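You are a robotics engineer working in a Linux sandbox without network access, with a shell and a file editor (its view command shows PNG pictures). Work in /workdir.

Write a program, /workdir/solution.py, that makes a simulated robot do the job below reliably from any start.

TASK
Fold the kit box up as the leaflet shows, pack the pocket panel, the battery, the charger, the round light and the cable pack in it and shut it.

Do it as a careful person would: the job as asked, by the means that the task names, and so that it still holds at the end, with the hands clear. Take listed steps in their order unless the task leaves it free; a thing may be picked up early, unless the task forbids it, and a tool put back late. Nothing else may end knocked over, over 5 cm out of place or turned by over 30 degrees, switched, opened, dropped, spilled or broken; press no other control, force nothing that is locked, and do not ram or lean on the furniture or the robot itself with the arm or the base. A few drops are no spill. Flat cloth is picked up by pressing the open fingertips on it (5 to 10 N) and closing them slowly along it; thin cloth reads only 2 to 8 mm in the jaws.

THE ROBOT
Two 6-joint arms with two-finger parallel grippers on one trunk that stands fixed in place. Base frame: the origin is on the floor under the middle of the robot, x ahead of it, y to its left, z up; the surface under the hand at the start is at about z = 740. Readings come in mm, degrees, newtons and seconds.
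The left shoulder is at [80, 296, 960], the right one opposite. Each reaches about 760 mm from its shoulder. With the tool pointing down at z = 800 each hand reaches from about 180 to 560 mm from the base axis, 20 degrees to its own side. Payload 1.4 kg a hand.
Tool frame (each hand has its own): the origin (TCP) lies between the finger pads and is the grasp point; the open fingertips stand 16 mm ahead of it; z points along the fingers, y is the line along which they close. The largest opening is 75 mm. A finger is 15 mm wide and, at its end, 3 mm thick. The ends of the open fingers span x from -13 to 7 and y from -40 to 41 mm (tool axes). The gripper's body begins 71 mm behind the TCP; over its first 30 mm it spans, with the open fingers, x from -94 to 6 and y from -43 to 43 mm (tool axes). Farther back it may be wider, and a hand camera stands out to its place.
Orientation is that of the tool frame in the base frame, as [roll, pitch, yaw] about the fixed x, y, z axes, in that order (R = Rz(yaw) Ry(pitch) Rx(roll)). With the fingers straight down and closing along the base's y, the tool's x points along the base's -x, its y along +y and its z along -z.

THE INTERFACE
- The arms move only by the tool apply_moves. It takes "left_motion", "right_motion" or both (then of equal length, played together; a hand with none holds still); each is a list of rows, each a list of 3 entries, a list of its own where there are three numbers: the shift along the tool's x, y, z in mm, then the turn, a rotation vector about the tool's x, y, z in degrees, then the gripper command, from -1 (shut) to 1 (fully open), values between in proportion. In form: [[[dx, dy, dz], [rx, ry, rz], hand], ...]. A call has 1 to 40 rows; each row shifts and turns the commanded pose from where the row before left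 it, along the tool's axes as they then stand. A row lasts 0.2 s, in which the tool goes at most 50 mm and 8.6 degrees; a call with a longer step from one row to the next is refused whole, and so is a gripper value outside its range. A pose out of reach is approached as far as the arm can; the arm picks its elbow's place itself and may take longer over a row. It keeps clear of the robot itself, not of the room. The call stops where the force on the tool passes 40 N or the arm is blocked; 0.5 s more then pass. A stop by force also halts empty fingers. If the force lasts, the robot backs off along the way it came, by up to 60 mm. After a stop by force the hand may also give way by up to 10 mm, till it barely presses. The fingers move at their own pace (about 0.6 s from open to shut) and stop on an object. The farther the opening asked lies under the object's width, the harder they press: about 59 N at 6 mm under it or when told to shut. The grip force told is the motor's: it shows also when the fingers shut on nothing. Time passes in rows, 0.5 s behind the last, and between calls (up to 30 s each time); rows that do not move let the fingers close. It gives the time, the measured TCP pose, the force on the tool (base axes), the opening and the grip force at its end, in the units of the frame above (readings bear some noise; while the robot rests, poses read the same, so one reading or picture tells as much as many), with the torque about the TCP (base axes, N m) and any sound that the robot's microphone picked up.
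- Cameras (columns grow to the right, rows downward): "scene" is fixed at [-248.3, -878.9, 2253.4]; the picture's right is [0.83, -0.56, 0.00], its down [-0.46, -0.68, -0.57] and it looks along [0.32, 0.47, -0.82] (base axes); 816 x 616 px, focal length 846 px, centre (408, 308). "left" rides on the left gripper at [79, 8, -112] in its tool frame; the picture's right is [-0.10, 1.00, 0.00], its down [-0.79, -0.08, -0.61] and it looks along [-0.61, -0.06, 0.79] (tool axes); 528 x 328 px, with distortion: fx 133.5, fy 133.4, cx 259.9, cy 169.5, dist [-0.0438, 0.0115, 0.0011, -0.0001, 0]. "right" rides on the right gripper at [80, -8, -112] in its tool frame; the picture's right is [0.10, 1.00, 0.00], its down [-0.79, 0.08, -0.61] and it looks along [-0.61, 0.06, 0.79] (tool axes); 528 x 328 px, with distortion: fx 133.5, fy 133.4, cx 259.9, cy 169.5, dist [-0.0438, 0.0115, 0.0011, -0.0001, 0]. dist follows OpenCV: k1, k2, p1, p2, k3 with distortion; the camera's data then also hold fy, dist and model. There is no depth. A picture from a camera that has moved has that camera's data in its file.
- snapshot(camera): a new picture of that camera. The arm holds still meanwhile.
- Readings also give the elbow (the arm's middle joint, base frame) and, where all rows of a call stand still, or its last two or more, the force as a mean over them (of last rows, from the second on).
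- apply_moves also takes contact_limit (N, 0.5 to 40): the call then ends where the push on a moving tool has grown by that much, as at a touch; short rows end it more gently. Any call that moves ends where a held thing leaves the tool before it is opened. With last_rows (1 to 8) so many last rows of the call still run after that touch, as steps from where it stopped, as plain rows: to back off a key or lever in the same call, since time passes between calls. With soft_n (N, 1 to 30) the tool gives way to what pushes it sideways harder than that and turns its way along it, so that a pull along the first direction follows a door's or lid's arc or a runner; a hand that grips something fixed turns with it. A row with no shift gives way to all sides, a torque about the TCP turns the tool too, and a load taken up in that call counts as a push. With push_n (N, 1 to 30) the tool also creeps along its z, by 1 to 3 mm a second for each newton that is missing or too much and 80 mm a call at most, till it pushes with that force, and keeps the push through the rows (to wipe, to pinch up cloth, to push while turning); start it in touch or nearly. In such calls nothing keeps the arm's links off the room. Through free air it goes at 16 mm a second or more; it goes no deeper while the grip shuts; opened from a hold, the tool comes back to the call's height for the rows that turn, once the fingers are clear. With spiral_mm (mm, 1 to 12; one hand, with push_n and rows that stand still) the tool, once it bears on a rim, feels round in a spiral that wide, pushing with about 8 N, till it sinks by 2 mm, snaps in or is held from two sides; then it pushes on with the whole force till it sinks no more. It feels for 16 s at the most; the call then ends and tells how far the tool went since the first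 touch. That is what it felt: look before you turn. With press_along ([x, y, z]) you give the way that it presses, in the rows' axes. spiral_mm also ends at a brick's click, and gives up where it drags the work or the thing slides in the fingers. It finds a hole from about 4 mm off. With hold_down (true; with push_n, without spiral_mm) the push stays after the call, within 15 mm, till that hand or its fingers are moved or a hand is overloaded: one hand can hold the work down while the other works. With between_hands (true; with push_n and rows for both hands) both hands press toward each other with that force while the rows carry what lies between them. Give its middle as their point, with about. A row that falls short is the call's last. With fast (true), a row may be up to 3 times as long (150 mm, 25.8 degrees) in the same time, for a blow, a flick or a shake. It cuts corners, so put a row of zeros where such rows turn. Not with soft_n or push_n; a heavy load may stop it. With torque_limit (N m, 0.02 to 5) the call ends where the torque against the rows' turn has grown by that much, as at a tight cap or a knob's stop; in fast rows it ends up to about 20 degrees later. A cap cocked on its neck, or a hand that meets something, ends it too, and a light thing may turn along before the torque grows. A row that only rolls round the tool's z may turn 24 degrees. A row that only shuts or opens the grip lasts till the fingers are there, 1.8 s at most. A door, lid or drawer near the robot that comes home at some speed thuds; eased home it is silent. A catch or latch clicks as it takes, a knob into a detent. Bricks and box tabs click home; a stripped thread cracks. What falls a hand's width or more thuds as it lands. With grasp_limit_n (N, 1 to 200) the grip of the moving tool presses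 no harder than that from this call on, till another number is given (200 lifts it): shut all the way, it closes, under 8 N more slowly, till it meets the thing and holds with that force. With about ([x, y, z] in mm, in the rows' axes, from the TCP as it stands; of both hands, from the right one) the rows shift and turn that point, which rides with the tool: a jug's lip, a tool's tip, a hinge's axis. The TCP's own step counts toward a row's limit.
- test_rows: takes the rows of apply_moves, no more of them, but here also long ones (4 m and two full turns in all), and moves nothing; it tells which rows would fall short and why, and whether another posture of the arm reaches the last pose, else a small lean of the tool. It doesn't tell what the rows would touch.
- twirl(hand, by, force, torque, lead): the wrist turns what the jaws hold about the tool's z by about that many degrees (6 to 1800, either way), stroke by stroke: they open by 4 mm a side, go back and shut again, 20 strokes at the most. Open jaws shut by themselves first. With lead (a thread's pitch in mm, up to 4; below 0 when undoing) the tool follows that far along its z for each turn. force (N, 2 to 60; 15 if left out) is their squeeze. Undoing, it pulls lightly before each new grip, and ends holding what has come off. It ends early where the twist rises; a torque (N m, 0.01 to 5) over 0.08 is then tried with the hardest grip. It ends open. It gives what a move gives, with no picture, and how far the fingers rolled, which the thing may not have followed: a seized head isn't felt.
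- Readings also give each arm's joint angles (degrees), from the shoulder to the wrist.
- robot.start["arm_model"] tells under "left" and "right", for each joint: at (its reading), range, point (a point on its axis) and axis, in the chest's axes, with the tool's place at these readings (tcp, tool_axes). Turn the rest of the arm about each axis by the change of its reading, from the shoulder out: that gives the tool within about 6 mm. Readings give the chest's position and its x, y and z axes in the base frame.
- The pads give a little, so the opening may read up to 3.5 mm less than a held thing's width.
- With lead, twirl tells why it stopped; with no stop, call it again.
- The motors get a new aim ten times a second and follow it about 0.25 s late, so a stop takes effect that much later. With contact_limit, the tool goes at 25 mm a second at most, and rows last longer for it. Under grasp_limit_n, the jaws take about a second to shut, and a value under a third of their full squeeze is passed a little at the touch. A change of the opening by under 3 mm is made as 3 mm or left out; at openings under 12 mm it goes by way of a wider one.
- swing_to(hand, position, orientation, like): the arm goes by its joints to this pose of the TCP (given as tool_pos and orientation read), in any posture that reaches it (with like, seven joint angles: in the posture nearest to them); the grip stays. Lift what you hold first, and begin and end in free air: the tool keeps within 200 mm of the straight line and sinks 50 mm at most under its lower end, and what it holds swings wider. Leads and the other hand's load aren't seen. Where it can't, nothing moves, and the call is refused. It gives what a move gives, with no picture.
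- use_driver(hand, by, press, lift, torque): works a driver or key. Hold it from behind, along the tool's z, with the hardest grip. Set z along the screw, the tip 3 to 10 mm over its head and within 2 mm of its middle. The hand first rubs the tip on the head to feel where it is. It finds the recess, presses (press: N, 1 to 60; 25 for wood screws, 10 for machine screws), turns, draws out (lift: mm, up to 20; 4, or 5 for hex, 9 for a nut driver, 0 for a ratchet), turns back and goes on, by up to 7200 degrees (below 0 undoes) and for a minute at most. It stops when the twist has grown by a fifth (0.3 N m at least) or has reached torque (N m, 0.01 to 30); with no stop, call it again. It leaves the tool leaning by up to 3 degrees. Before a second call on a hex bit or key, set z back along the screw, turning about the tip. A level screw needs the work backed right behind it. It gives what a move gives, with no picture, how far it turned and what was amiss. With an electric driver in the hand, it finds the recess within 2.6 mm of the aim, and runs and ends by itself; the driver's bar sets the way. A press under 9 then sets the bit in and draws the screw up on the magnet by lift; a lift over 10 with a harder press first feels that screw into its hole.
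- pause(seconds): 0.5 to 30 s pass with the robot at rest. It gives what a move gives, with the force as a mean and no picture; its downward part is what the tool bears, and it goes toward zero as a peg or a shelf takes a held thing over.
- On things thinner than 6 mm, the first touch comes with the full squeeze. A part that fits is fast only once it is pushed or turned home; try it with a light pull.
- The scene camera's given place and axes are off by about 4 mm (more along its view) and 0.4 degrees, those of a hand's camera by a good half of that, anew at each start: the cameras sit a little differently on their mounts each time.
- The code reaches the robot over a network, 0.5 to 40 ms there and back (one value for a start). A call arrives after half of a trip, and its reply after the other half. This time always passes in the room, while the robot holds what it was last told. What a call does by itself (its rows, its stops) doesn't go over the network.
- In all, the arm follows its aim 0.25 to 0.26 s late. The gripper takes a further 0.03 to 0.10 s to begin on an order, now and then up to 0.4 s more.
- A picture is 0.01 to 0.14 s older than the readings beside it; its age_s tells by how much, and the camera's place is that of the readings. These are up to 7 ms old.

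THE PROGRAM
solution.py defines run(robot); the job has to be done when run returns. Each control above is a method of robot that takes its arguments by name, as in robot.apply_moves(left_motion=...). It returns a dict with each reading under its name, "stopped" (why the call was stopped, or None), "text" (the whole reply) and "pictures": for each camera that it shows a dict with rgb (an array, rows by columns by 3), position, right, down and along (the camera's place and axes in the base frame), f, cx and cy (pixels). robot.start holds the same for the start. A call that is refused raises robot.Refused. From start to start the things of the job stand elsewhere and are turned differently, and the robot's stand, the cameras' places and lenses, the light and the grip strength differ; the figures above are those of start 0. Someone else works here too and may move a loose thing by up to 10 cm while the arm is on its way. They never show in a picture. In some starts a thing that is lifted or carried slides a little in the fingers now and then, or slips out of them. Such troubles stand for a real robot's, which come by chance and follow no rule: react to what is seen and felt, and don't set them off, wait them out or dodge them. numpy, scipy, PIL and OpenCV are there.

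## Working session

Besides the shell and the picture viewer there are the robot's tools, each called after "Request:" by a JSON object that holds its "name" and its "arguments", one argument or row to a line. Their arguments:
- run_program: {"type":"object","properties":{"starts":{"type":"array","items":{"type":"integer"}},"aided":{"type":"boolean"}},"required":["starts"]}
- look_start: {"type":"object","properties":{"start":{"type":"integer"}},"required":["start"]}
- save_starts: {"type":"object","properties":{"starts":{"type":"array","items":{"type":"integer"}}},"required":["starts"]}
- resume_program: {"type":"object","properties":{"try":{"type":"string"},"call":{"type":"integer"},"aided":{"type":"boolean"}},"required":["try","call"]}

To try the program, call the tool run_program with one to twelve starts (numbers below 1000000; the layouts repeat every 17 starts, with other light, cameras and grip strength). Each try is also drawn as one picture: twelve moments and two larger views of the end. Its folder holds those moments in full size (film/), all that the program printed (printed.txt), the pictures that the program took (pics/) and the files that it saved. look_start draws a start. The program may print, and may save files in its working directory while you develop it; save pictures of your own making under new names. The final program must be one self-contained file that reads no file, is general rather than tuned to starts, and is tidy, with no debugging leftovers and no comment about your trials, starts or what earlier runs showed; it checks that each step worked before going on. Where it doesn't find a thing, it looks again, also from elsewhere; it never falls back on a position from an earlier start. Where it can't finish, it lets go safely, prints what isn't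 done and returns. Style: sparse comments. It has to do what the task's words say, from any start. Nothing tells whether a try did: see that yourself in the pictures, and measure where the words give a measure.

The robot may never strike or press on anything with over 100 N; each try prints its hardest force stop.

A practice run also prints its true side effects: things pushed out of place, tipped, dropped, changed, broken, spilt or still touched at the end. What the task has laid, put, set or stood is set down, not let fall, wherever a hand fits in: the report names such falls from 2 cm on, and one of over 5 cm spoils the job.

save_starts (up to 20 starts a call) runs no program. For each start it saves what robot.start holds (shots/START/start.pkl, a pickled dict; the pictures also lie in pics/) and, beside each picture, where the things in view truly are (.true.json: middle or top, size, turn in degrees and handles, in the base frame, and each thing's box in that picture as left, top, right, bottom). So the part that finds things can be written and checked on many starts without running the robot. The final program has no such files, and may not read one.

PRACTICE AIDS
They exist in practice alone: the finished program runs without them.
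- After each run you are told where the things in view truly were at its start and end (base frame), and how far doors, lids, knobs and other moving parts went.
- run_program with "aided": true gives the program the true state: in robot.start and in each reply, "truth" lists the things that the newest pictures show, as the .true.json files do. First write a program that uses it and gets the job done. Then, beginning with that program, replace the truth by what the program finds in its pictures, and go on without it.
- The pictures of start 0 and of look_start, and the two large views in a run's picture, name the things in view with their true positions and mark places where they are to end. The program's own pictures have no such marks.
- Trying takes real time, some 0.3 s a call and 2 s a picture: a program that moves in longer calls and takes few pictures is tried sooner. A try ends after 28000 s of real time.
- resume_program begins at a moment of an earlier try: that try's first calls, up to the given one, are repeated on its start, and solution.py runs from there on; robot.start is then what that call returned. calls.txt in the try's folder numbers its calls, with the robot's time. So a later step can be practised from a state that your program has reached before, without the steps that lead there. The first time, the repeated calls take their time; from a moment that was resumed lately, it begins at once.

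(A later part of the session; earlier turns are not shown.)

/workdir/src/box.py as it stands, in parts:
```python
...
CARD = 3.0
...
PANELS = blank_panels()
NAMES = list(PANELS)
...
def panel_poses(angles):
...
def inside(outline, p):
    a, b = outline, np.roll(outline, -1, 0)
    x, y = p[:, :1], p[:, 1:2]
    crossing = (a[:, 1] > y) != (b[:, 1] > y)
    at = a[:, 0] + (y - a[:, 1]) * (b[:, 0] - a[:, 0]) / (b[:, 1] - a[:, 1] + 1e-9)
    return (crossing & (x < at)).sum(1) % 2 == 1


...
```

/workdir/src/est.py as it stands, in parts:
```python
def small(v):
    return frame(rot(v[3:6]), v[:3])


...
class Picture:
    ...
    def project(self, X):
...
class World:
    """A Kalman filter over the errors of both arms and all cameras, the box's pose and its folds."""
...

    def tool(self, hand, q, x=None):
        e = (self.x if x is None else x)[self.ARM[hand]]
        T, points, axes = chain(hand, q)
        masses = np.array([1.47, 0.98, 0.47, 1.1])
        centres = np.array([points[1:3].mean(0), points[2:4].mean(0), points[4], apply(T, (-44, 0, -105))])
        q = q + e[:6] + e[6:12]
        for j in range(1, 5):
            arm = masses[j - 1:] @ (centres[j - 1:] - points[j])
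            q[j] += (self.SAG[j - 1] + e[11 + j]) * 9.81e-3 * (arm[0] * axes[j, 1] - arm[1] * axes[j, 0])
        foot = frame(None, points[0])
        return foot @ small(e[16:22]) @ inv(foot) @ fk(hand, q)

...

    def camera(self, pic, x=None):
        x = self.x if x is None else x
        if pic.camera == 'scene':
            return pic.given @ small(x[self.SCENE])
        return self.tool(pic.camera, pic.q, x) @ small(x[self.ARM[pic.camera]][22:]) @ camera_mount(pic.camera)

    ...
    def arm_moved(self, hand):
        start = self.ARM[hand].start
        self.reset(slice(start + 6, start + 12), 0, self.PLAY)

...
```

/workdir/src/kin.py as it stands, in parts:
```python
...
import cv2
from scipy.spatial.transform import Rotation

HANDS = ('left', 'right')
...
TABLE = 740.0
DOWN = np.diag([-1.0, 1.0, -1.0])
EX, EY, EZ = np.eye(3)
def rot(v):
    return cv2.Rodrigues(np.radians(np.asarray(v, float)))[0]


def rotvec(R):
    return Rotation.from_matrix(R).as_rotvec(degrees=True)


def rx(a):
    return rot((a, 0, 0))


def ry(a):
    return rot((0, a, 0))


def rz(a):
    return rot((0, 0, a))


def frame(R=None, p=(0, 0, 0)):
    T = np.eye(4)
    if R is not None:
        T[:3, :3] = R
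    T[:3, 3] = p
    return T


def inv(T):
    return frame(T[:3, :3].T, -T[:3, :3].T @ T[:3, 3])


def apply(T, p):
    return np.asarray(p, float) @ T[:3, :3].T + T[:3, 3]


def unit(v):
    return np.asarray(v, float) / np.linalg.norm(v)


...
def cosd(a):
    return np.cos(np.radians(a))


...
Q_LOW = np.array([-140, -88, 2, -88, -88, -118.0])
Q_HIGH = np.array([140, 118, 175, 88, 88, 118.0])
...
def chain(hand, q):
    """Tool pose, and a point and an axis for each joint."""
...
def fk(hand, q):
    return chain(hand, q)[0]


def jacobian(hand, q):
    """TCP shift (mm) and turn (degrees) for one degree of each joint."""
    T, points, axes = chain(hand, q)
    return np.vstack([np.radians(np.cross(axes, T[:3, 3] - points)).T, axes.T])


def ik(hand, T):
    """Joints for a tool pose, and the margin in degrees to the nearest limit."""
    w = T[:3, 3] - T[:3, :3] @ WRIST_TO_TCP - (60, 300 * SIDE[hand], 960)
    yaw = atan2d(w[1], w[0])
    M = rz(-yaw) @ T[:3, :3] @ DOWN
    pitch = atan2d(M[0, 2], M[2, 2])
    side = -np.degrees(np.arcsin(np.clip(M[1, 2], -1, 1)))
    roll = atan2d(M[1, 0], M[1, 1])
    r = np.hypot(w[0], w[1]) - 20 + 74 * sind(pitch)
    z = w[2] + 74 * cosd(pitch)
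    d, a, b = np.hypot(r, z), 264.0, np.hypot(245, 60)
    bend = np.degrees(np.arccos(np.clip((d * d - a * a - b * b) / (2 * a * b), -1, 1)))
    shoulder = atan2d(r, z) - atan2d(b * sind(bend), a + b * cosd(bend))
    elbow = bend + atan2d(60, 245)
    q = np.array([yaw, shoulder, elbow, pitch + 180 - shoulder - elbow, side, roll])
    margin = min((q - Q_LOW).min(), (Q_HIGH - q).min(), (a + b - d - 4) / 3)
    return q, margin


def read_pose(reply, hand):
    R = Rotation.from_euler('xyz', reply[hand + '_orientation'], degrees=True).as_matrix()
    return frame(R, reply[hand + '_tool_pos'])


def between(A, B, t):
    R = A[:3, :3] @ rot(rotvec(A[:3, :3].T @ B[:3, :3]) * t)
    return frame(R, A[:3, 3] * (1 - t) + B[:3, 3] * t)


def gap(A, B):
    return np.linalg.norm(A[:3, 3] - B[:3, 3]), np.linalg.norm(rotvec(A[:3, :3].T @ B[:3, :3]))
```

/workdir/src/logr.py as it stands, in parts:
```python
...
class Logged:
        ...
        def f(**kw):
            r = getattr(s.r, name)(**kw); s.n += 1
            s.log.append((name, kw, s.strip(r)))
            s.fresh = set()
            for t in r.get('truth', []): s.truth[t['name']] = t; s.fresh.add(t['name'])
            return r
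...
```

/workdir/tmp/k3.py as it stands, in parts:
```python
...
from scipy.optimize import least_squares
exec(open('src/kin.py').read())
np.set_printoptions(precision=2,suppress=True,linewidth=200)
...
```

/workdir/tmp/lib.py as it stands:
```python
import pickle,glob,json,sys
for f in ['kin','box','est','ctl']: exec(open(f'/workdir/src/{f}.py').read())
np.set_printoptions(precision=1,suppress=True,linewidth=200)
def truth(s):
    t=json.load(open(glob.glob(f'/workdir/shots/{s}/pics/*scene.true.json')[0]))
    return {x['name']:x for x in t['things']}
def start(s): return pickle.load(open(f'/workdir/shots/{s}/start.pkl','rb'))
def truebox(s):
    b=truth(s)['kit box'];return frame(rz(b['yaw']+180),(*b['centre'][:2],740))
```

View /workdir/tmp/o.png

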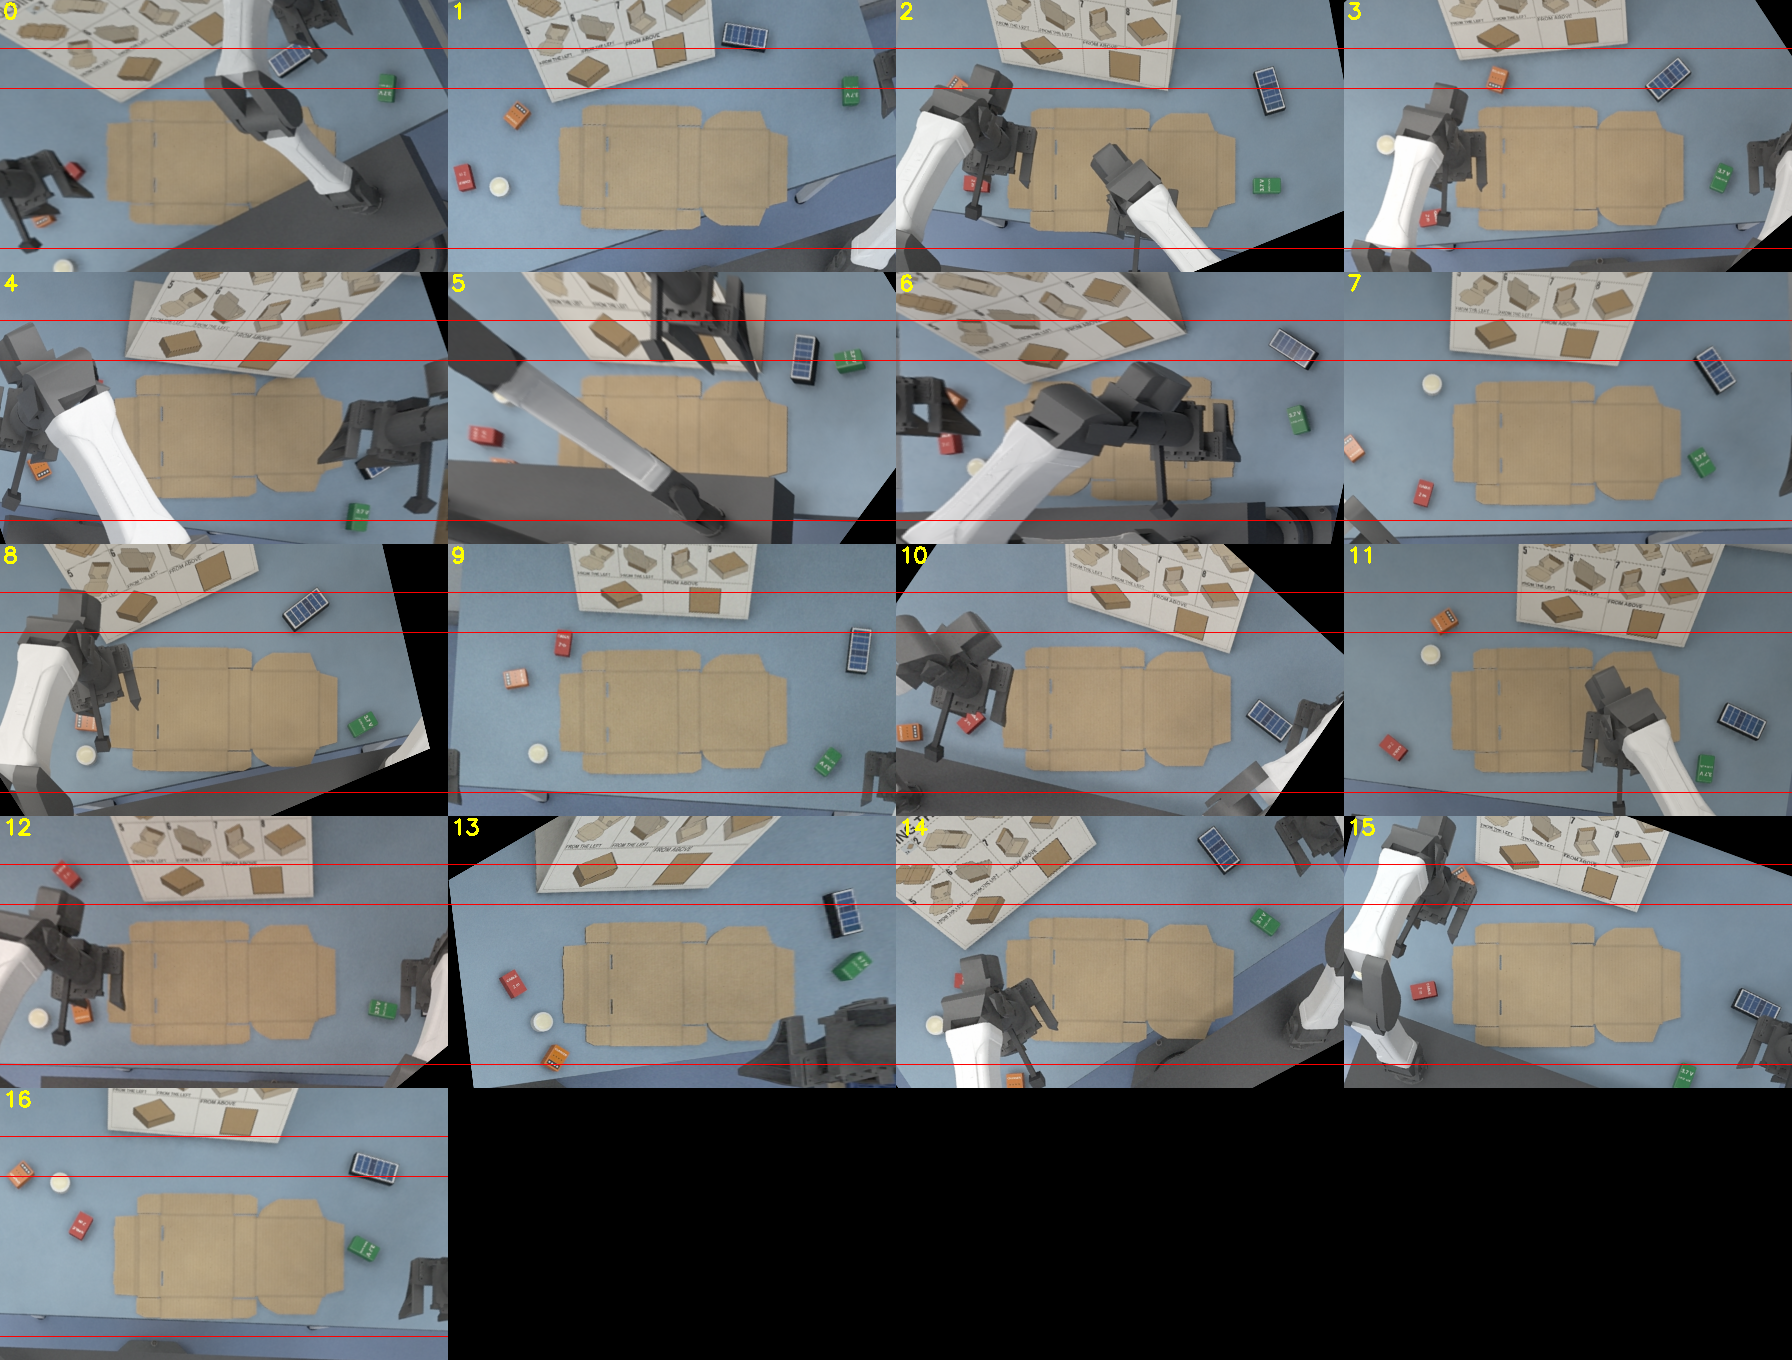

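```bash
cd /workdir && python3 - <<'E'
s=open('src/kin.py').read()
s=s.replace('''def rx(a):
    return rot((a, 0, 0))


def ry(a):
    return rot((0, a, 0))


def rz(a):
    return rot((0, 0, a))
''','''def rx(a):
    return rot((a, 0, 0))


def ry(a):
    return rot((0, a, 0))


def rz(a):
    return rot((0, 0, a))
''')
s=s.replace('''    margin = min((q - Q_LOW).min(), (Q_HIGH - q).min(), (a + b - d - 4) / 3)
    return q, margin
''','''    return q, min(slack(q), (a + b - d - 3) / 2)


def slack(q):
    return min((q - Q_LOW).min(), (Q_HIGH - q).min(), 258 * (1 - cosd(max(q[2] - 13.8, 0) / 2)) - 1.5)
''')
open('src/kin.py','w').write(s)
s=open('src/est.py').read()
i=s.index("    def tool(self");j=s.index("    def camera(self")
s=s[:i]+'''    def arm_errors(self, hand, q, x=None):
        """What the joints truly stand beyond their readings, and how the arm's foot is displaced."""
        e = (self.x if x is None else x)[self.ARM[hand]]
        T, points, axes = chain(hand, q)
        masses = np.array([1.47, 0.98, 0.47, 1.1])
        centres = np.array([points[1:3].mean(0), points[2:4].mean(0), points[4], apply(T, (-44, 0, -105))])
        beyond = e[:6] + e[6:12]
        for j in range(1, 5):
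            arm = masses[j - 1:] @ (centres[j - 1:] - points[j])
            beyond[j] += (self.SAG[j - 1] + e[11 + j]) * 9.81e-3 * (arm[0] * axes[j, 1] - arm[1] * axes[j, 0])
        return beyond, frame(None, points[0]) @ small(e[16:22]) @ frame(None, -points[0])

    def tool(self, hand, q, x=None):
        beyond, foot = self.arm_errors(hand, q, x)
        return foot @ fk(hand, q + beyond)

    def joints_for(self, hand, T):
        """The readings at which the tool truly is at T, and their margin."""
        beyond, foot = self.arm_errors(hand, ik(hand, T)[0])
        q, margin = ik(hand, inv(foot) @ T)
        return q - beyond, slack(q - beyond) + margin - slack(q)

'''+s[j:]
open('src/est.py','w').write(s)
E
cat > src/ctl.py <<'E'


class Failed(Exception):
    pass


# Degrees that a joint yields for one N m: in its motor, and unread behind it.
GIVE = np.degrees(1 / np.array([300, 350, 300, 13, 13, 10.0]))
FLEX = np.array([0.03, 0.03, 0.05, 0.35, 0.8, 0.8])
TIP = np.array([0, 0, 16.0])
NO_FORCE = np.zeros(3)


class Station:
    """A pose of the tool, an opening, and a force to exert at a point of the tool."""

    def __init__(self, pose, opening, force=NO_FORCE, point=TIP):
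        self.pose, self.opening, self.point = pose, opening, np.array(point, float)
        self.load = np.r_[force, np.cross(pose[:3, :3] @ self.point, force) / 1000]

    def raised(self, by):
        return Station(frame(None, (0, 0, by)) @ self.pose, self.opening, point=self.point)


class Arms:
    """Moves the tools to true poses, by way of the world's picture of the arms' errors."""

    def __init__(self, robot, world):
        self.robot, self.world, self.reply = robot, world, robot.start
        self.command = {h: read_pose(self.reply, h) for h in HANDS}
        self.opening = {h: min(75.0, self.reply[h + '_grip_width']) for h in HANDS}
        self.settled = {h: 1 for h in HANDS}
        self.station = {h: None for h in HANDS}
        self.heard = ''

    def joints(self, hand):
        q = ik(hand, read_pose(self.reply, hand))[0]
        return q - FLEX / GIVE * (ik(hand, self.command[hand])[0] - q)

    def pose(self, hand):
        return self.world.tool(hand, self.joints(hand))

    def aim(self, hand):
        return self.station[hand] or Station(self.world.tool(hand, ik(hand, self.command[hand])[0]), self.opening[hand])

    def miss(self, hand):
        """How far the working point stands from its station."""
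        aim = self.aim(hand)
        return apply(self.pose(hand), aim.point) - apply(aim.pose, aim.point)

    def force(self, hand):
        return np.array(self.reply[hand + '_ft_force'])

    def width(self, hand):
        return self.reply[hand + '_grip_width']

    def picture(self, camera):
        data = self.robot.snapshot(camera=camera)['pictures'][camera]
        if camera == 'scene':
            return Picture(camera, data)
        return Picture(camera, data, self.joints(camera), self.width(camera))

    def wait(self, seconds):
        self.reply = self.robot.pause(seconds=seconds)

    def play(self, tracks, free=False, **options):
        """tracks: for each hand, a commanded pose and an opening for each row. True if all rows ran."""
        count = len(next(iter(tracks.values())))
        size = int(np.ceil(count / np.ceil(count / 40)))
        for first in range(0, count, size):
            motions = {}
            for hand, track in tracks.items():
                rows = motions[hand + '_motion'] = []
                for T, opening in track[first:first + size]:
                    D, grip = inv(self.command[hand]) @ T, float(np.clip(opening / 37.5 - 1, -1, 1))
                    rows.append([D[:3, 3].tolist(), rotvec(D[:3, :3]).tolist(), grip])
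                    self.command[hand], self.opening[hand] = T, opening
                self.world.arm_moved(hand)
                self.station[hand] = None
            self.reply = self.robot.apply_moves(**motions, **options)
            self.heard += self.reply['text']
            self.robot.log[-1][2]['cmd'] = dict(self.command)  # DEV
            short = [h for h in HANDS if any(key.startswith(h + ' hand out of reach') for key in self.reply)]
            if short or self.reply['stopped']:
                print('!!', self.robot.n, self.reply['stopped'], [v for k, v in self.reply.items() if 'out of reach' in k])  # DEV
                for hand in tracks if self.reply['stopped'] else short:
                    self.command[hand], self.settled[hand] = read_pose(self.reply, hand), 1
                return False
        for hand in tracks if free else ():
            self.settled[hand] = min(self.settled[hand] + 1, 8)
            self.command[hand] = between(self.command[hand], read_pose(self.reply, hand), 1 / self.settled[hand])
        return True

    def command_for(self, hand, T, load):
        """The joints to command so that the tool stands at T and exerts this load, and their margin."""
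        q, margin = self.world.joints_for(hand, T)
        if load.any():
            q = q + jacobian(hand, q).T @ np.r_[np.degrees(load[:3]) / 1000, load[3:]] * (GIVE + FLEX)
        return q, min(margin, slack(q))

    def move(self, paths, step=12.0, turn=5.0, **options):
        """paths: for each hand, as many stations to pass on straight lines."""
        at = {h: self.aim(h) for h in paths}
        tracks = {h: [] for h in paths}
        for goals in zip(*paths.values()):
            count = 1
            for hand, goal in zip(paths, goals):
                d, a = gap(at[hand].pose, goal.pose)
                change = np.linalg.norm(goal.load - at[hand].load)
                count = max(count, np.ceil(d / step), np.ceil(a / turn + change / 5))
            for hand, goal in zip(paths, goals):
                for t in np.arange(1, count + 1) / count:
                    load = at[hand].load * (1 - t) + goal.load * t
                    q, margin = self.command_for(hand, between(at[hand].pose, goal.pose, t), load)
                    if margin < -1:
                        print('reach', hand, q, margin, goal.pose[:3, 3])  # DEV
                        raise Failed(f'the {hand} hand does not reach')
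                    tracks[hand].append((fk(hand, q), at[hand].opening * (1 - t) + goal.opening * t))
                at[hand] = goal
        done = self.play(tracks, **options)
        if done:
            self.station.update(at)
        return done

    def swing(self, routes, openings, step=45.0, turn=14.0):
        """Through free air, by way of these joint angles."""
        tracks = {h: [] for h in routes}
        at = {h: ik(h, self.command[h])[0] for h in routes}
        for goals in zip(*routes.values()):
            count, worst = 1, 2
            while worst > 1:
                count = int(np.ceil(count * worst))
                ease = (1 - np.cos(np.linspace(0, np.pi, count + 1))) / 4 + np.linspace(0, 0.5, count + 1)
                poses = {h: [fk(h, at[h] + (q - at[h]) * t) for t in ease] for h, q in zip(routes, goals)}
                worst = max(max(d / step, a / turn) for p in poses.values() for d, a in map(gap, p, p[1:]))
            for hand, q in zip(routes, goals):
                tracks[hand] += [(T, openings[hand]) for T in poses[hand][1:]]
                at[hand] = q
        return self.play(tracks, free=True, fast=turn > 8.5)
E
cat > src/plan.py <<'E'


def hand_balls():
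    """x, y, z, radius, and the finger that the ball rides on."""
    balls = [(-44, 0, -115, 32, 0), (-44, 0, -166, 43, 0), (84, 0, -116, 24, 0), (45, 0, -112, 15, 0),
             (12, 0, -108, 15, 0)]
    for s in (-1, 1):
        balls += [(0, s, 11, 6, s), (-4, 3 * s, -5, 10, s), (-12, 5 * s, -28, 17, s), (-12, 13 * s, -55, 17, s),
                  (-42, 12 * s, -52, 18, s), (-72, 12 * s, -62, 16, s), (-16, 26 * s, -82, 22, 0), (-72, 26 * s, -82, 22, 0)]
    return np.array(balls, float)


HAND_BALLS = hand_balls()
RADII = np.r_[HAND_BALLS[:, 3], 45, 38, 38, 38, 38, 45]
BULKY = RADII > 12


def body(hand, q, opening):
    """Centres of the balls that cover a hand and its forearm."""
    T, points, _ = chain(hand, q)
    local = HAND_BALLS[:, :3] + np.outer(HAND_BALLS[:, 4], EY * opening / 2)
    return np.vstack([apply(T, local), np.linspace(points[3], points[2], 6)])


def room_between(a, b):
    """The gap between two bodies, or the least gap between two sets of bodies."""
    a, b = np.reshape(a, (-1, 3)), np.reshape(b, (-1, 3))
    return (cdist(a, b) - np.resize(RADII, len(a))[:, None] - np.resize(RADII, len(b))).min()


def room_to_points(balls, points):
    if not len(points):
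        return np.inf
    balls = np.reshape(balls, (-1, 3))
    return (cdist(balls, points).min(1) - np.resize(RADII, len(balls))).min()


def room_to_robot(balls):
    """The gap to the robot's chest plate and to the table."""
    balls = np.reshape(balls, (-1, len(RADII), 3))
    outside = np.maximum(abs(balls - (0, 0, 895)) - (130, 400, 25), 0)
    return min((np.linalg.norm(outside, axis=-1) - RADII).min(), (balls[..., 2] - RADII)[:, BULKY].min() - TABLE + 12)


def panel_samples(step=12.0):
    samples = {}
    for name, (_, _, _, outline) in PANELS.items():
        low, high = outline.min(0) + 0.5, outline.max(0) - 0.5
        grid = np.meshgrid(*[np.linspace(a, b, int((b - a) / step) + 2) for a, b in zip(low, high)], [CARD / 2])
        grid = np.stack(grid, -1).reshape(-1, 3)
        samples[name] = grid[inside(outline, grid)]
    return samples


PANEL_SAMPLES = panel_samples()


def card_points(folds, without=()):
    """Points on the card that stands up, in the box's frame."""
    poses = panel_poses(folds)
    points = np.vstack([apply(poses[name], PANEL_SAMPLES[name]) for name in NAMES if name not in without])
    return points[points[:, 2] > 8]


def leanings(tilts, rolls):
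    """Tool orientations: leaning to all sides by these angles, and rolled."""
    out = []
    for tilt in tilts:
        for heading in np.arange(0, 360, 30 if tilt > 25 else 45) if tilt else (0,):
            out += [(tilt, rot(rz(heading) @ EY * tilt) @ rz(roll) @ DOWN) for roll in rolls]
    return out
E
sed -i 's/^from scipy.spatial.transform import Rotation/from scipy.spatial.distance import cdist\nfrom scipy.spatial.transform import Rotation/' src/kin.py
sed -i "s/'ctl'\]/'ctl','plan']/" tmp/lib.py
cat > tmp/r.py <<'E'
exec(open('tmp/lib.py').read())
import base64,zlib
def loadpic(f,q=None):
    d=json.load(open(f[:-4]+'.json'));d['rgb']=cv2.imread(f)[...,::-1];return Picture(f.split('_')[-1][:-4],d,q)
def draw(pic,C,bs,k):
    im=cv2.resize((255*(pic.data['rgb'][...,::-1]/255)**.6).astype('u1'),None,fx=k,fy=k,interpolation=cv2.INTER_CUBIC)
    for b in bs:
        for c,r in zip(apply(inv(C),b),RADII):
            if c[2]<r: continue
            u=unit(np.cross(c,EX));v=unit(np.cross(c,u));t=np.linspace(0,6.3,30)[:,None]
            cv2.polylines(im,[((pic.project(c+r*(np.cos(t)*u+np.sin(t)*v))+.5)*k).astype('i4')],False,(0,255,0))
    return im
w=World();w.x=pickle.loads(zlib.decompress(base64.b64decode(pickle.load(open('runs/013_start3/marks.pkl','rb'))['pre'][1])))[0]
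L=pickle.load(open('runs/013_start3/log.pkl','rb'));r=L[23][2]
q={h:ik(h,read_pose(r,h))[0] for h in HANDS}
pic=loadpic('runs/013_start3/pics/028_left.png',q['left'])
a=draw(pic,w.camera(pic),[body('right',ik('right',w.tool('right',q['right']))[0],0)],3)[300:,700:]
out=[a]
for s,c in ((6,None),(5,None),(4,None)):
    st=start(s);pic=Picture('scene',st['pictures']['scene'])
    bs=[body(h,ik(h,read_pose(st,h))[0],75) for h in HANDS]
    u=(pic.project(apply(inv(pic.given),bs[1][0]))*4).astype(int)
    im=np.pad(draw(pic,pic.given,bs,4),((500,500),(500,500),(0,0)));out.append(im[u[1]+158:u[1]+842,u[0]+58:u[0]+942])
cv2.imwrite('tmp/o.png',np.vstack([np.hstack(out[:2]),np.hstack(out[2:])]))
E
python3 tmp/r.py
```

```text
(no output)
```

View /workdir/tmp/o.png

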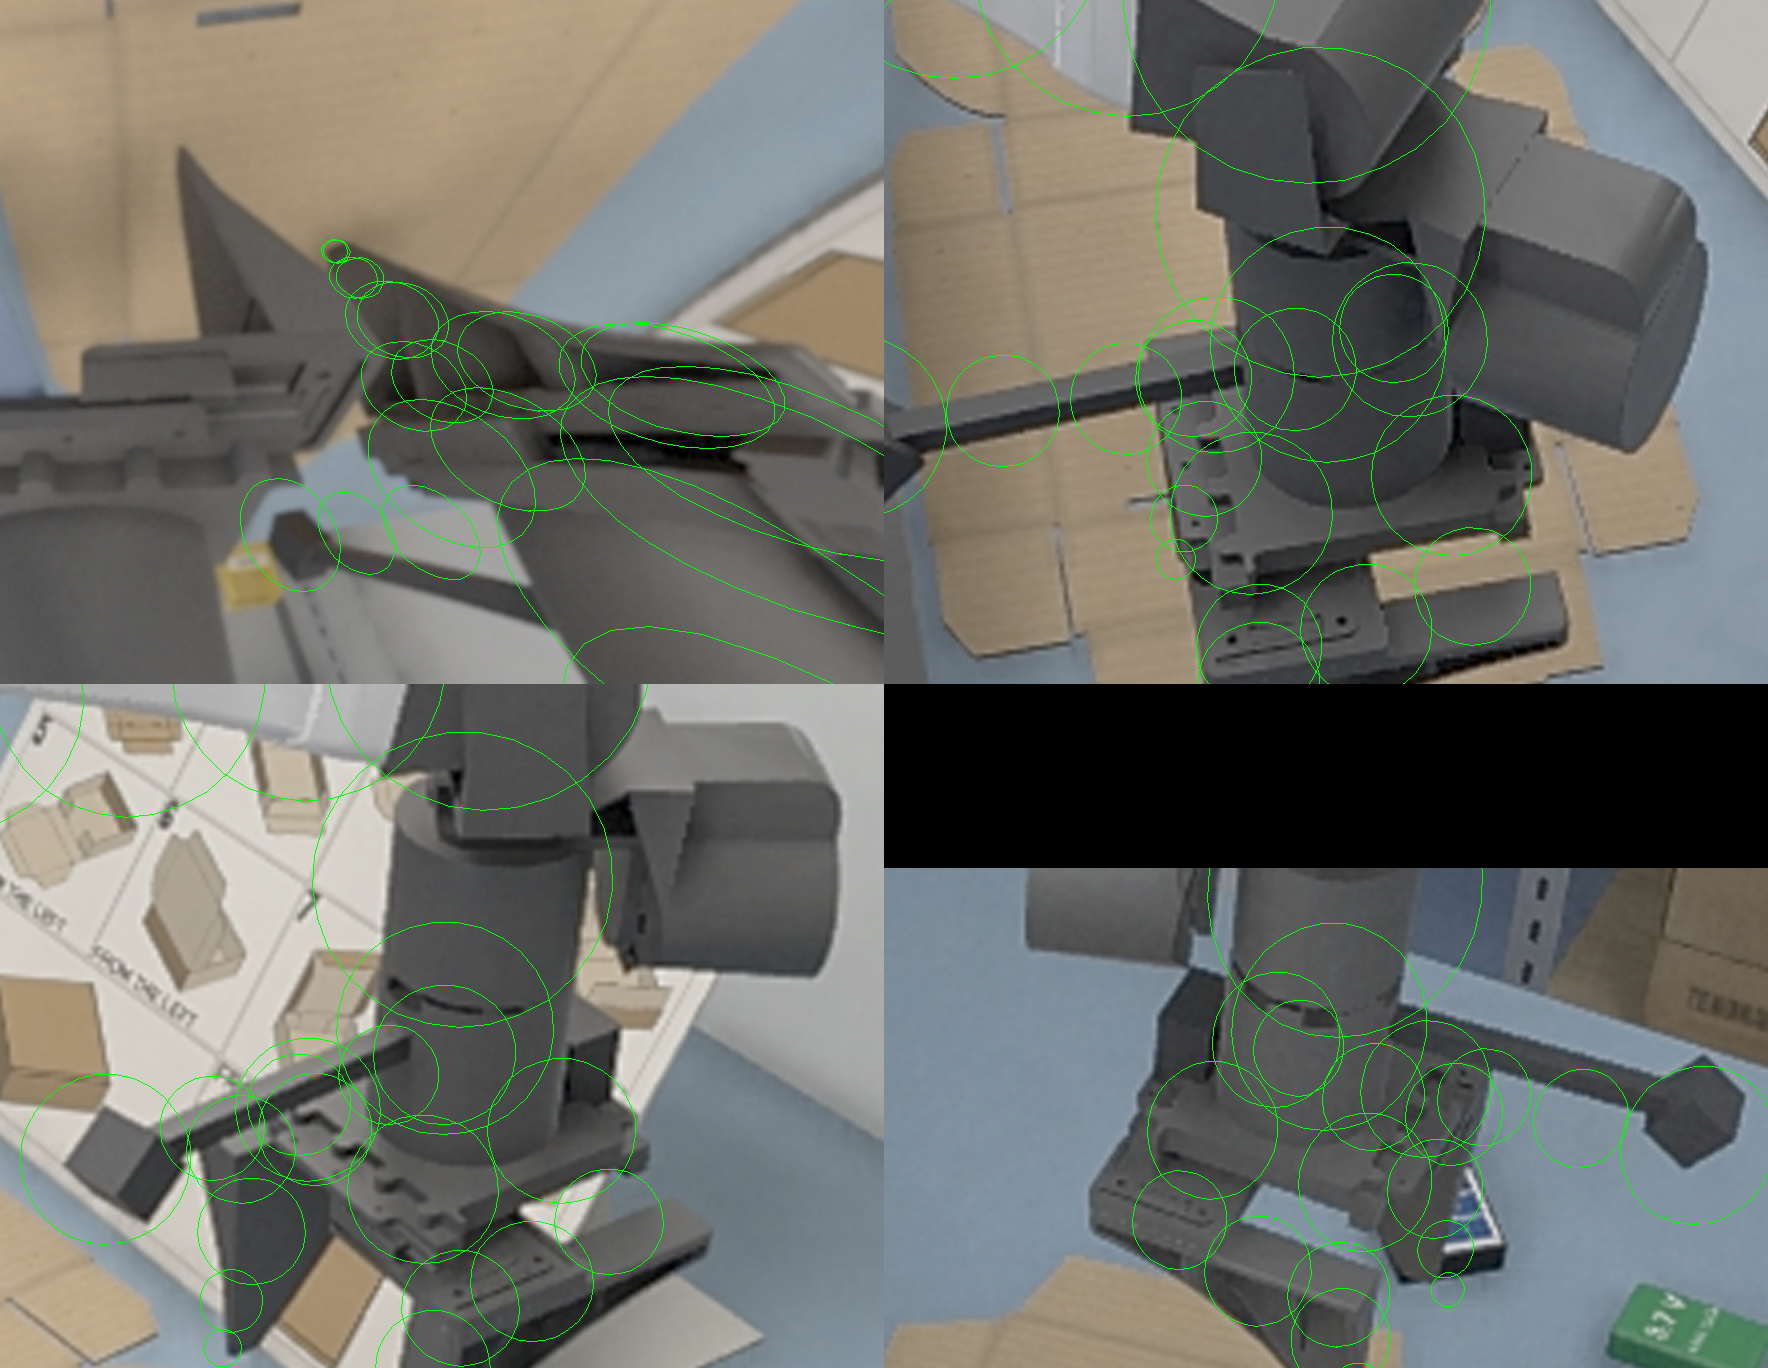

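```bash
cd /workdir && ls && wc -l src/*.py && cat src/kin.py src/box.py
```

```text
exp
mk.py
mont.py
pics
runs
shots
solution.py
src
start0
tmp
   30 src/base0.py
   90 src/box.py
  139 src/ctl.py
   52 src/dev.py
  215 src/est.py
  139 src/kin.py
   26 src/logr.py
   71 src/plan.py
  762 total
import numpy as np
import cv2
from scipy.spatial.distance import cdist
from scipy.spatial.transform import Rotation

HANDS = ('left', 'right')
SIDE = {'left': 1, 'right': -1}
TABLE = 740.0
DOWN = np.diag([-1.0, 1.0, -1.0])
EX, EY, EZ = np.eye(3)


def rot(v):
    return cv2.Rodrigues(np.radians(np.asarray(v, float)))[0]


def rotvec(R):
    return Rotation.from_matrix(R).as_rotvec(degrees=True)


def rx(a):
    return rot((a, 0, 0))


def ry(a):
    return rot((0, a, 0))


def rz(a):
    return rot((0, 0, a))


def frame(R=None, p=(0, 0, 0)):
    T = np.eye(4)
    if R is not None:
        T[:3, :3] = R
    T[:3, 3] = p
    return T


def inv(T):
    return frame(T[:3, :3].T, -T[:3, :3].T @ T[:3, 3])


def apply(T, p):
    return np.asarray(p, float) @ T[:3, :3].T + T[:3, 3]


def unit(v):
    return np.asarray(v, float) / np.linalg.norm(v)


def wrap(a):
    return (a + 180) % 360 - 180


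def sind(a):
    return np.sin(np.radians(a))


def cosd(a):
    return np.cos(np.radians(a))


def atan2d(y, x):
    return np.degrees(np.arctan2(y, x))


# Joints: base yaw, shoulder, elbow, wrist pitch, wrist yaw, roll; the same signs for both arms.
Q_LOW = np.array([-140, -88, 2, -88, -88, -118.0])
Q_HIGH = np.array([140, 118, 175, 88, 88, 118.0])
WRIST_TO_TCP = np.array([44, 0, 166.3])


def joints_of(reply, hand):
    q, s = reply[hand + '_joint angles'], SIDE[hand]
    return np.array([-s * q[0], q[1], q[3], q[4], s * (q[5] - 90), s * q[6]])


def chain(hand, q):
    """Tool pose, and a point and an axis for each joint."""
    R1 = rz(q[0])
    p1 = np.array([60, 300 * SIDE[hand], 960.0])
    p2 = p1 + R1[:, 0] * 20
    p3 = p2 + R1 @ ry(q[1])[:, 2] * 264
    p4 = p3 + R1 @ ry(q[1] + q[2] - 90) @ (245, 0, 60)
    R4 = R1 @ ry(q[1] + q[2] + q[3] - 180)
    p5 = p4 - R4[:, 2] * 74
    R5 = R4 @ rx(q[4])
    R = R5 @ rz(q[5]) @ DOWN
    points = np.array([p1, p2, p3, p4, p5, p5])
    axes = np.array([EZ, R1[:, 1], R1[:, 1], R1[:, 1], R4[:, 0], R5[:, 2]])
    return frame(R, p5 + R @ WRIST_TO_TCP), points, axes


def fk(hand, q):
    return chain(hand, q)[0]


def jacobian(hand, q):
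    """TCP shift (mm) and turn (degrees) for one degree of each joint."""
    T, points, axes = chain(hand, q)
    return np.vstack([np.radians(np.cross(axes, T[:3, 3] - points)).T, axes.T])


def ik(hand, T):
    """Joints for a tool pose, and the margin in degrees to the nearest limit."""
    w = T[:3, 3] - T[:3, :3] @ WRIST_TO_TCP - (60, 300 * SIDE[hand], 960)
    yaw = atan2d(w[1], w[0])
    M = rz(-yaw) @ T[:3, :3] @ DOWN
    pitch = atan2d(M[0, 2], M[2, 2])
    side = -np.degrees(np.arcsin(np.clip(M[1, 2], -1, 1)))
    roll = atan2d(M[1, 0], M[1, 1])
    r = np.hypot(w[0], w[1]) - 20 + 74 * sind(pitch)
    z = w[2] + 74 * cosd(pitch)
    d, a, b = np.hypot(r, z), 264.0, np.hypot(245, 60)
    bend = np.degrees(np.arccos(np.clip((d * d - a * a - b * b) / (2 * a * b), -1, 1)))
    shoulder = atan2d(r, z) - atan2d(b * sind(bend), a + b * cosd(bend))
    elbow = bend + atan2d(60, 245)
    q = np.array([yaw, shoulder, elbow, pitch + 180 - shoulder - elbow, side, roll])
    return q, min(slack(q), (a + b - d - 3) / 2)


def slack(q):
    return min((q - Q_LOW).min(), (Q_HIGH - q).min(), 258 * (1 - cosd(max(q[2] - 13.8, 0) / 2)) - 1.5)


def read_pose(reply, hand):
    R = Rotation.from_euler('xyz', reply[hand + '_orientation'], degrees=True).as_matrix()
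    return frame(R, reply[hand + '_tool_pos'])


def between(A, B, t):
    R = A[:3, :3] @ rot(rotvec(A[:3, :3].T @ B[:3, :3]) * t)
    return frame(R, A[:3, 3] * (1 - t) + B[:3, 3] * t)


def gap(A, B):
    return np.linalg.norm(A[:3, 3] - B[:3, 3]), np.linalg.norm(rotvec(A[:3, :3].T @ B[:3, :3]))


# The blank, in its own frame: x across, y toward the front wall, z up from the table.
CARD = 3.0


def both_halves(half):
    return half + [(-x, y) for x, y in half[::-1]]


def blank_panels():
    """name: (parent, point on the crease, axis of folding, outline)."""
    panels = {
        'base': (None, None, None, both_halves([(101.5, -91.5), (101.5, 91.5)])),
        'front': ('base', (0, 91.5), EX, both_halves([(102.8, 91.5), (102.8, 144.5)])),
        'top': ('front', (0, 144.5), EX, both_halves([(99, 144.5), (98.8, 151.5)])),
        'inner': ('top', (0, 151.5), EX, both_halves(
            [(98.8, 151.5), (96.2, 203), (73.5, 203), (73, 206), (40, 206), (39.5, 203)])),
        'back': ('base', (0, -91.5), -EX, both_halves([(101.5, -144.5), (101.5, -91.5)])),
        'lid': ('back', (0, -144.5), -EX, both_halves([(97, -317.7), (97, -144.5)])),
        'flap': ('lid', (0, -317.7), -EX, both_halves([(80.4, -363.2), (92.8, -317.7)])),
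    }
    for s, tag in ((1, '+'), (-1, '-')):
        def put(name, parent, point, axis, outline):
            panels[name + tag] = (parent, (s * point[0], point[1]), axis, [(s * x, y) for x, y in outline])
        put('side', 'base', (101.5, 0), -s * EY, [(101.5, -88.3), (154.6, -88.3), (154.6, 88.3), (101.5, 88.3)])
        for e, name in ((1, 'fear'), (-1, 'bear')):
            ear = [(105.5, 88.3), (152.8, 88.3), (152.8, 129), (142.7, 148.5), (105.5, 148.5)]
            put(name, 'side' + tag, (128, e * 88.3), e * EX, [(x, e * y) for x, y in ear])
        put('wing', 'lid', (97, -230), -s * EY, [(97, -311.5), (142.4, -294.4), (142.4, -201), (130, -176.3),
                                                 (113.8, -157.6), (97, -151)])
    for name, (parent, point, axis, outline) in panels.items():
        outline = np.array(outline, float)
        if cv2.contourArea(outline.astype('f4'), True) < 0:
            outline = outline[::-1]
        panels[name] = (parent, point and np.array([*point, CARD / 2]), axis, outline)
    return panels


PANELS = blank_panels()
NAMES = list(PANELS)
CREASES = NAMES[1:]


def panel_poses(angles):
    poses = {'base': np.eye(4)}
    for name, angle in zip(CREASES, angles):
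        parent, point, axis, _ = PANELS[name]
        R = rot(axis * angle)
        poses[name] = poses[parent] @ frame(R, point - R @ point)
    return poses


def outline_samples(step=4.0):
    points, normals, owner = [], [], []
    for k, name in enumerate(NAMES):
        outline = PANELS[name][3]
        for a, b in zip(outline, np.roll(outline, -1, 0)):
            length = np.linalg.norm(b - a)
            d = (b - a) / length
            if length > 12:
                for t in np.linspace(4, length - 4, int((length - 8) / step) + 1):
                    points.append([*(a + d * t), 0])
                    normals.append([d[1], -d[0], 0])
                    owner.append(k)
    return np.array(points), np.array(normals), np.array(owner)


EDGE_POINTS, EDGE_NORMALS, EDGE_OWNER = outline_samples()


def inside(outline, p):
    a, b = outline, np.roll(outline, -1, 0)
    x, y = p[:, :1], p[:, 1:2]
    crossing = (a[:, 1] > y) != (b[:, 1] > y)
    at = a[:, 0] + (y - a[:, 1]) * (b[:, 0] - a[:, 0]) / (b[:, 1] - a[:, 1] + 1e-9)
    return (crossing & (x < at)).sum(1) % 2 == 1


def cast(poses, rays):
    """For rays from the origin of the poses' frame: the first panel that each meets (-1: none), and how far."""
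    which, far = np.full(len(rays), -1), np.full(len(rays), np.inf)
    for k, T in enumerate(poses):
        origin, d = inv(T)[:3, 3], rays @ T[:3, :3]
        for z in (0, CARD):
            t = (z - origin[2]) / (d[:, 2] + 1e-12)
            hit = (t > 0) & (t < far)
            hit[hit] = inside(PANELS[NAMES[k]][3], origin + d[hit] * t[hit, None])
            which[hit], far[hit] = k, t[hit]
    return which, far
```

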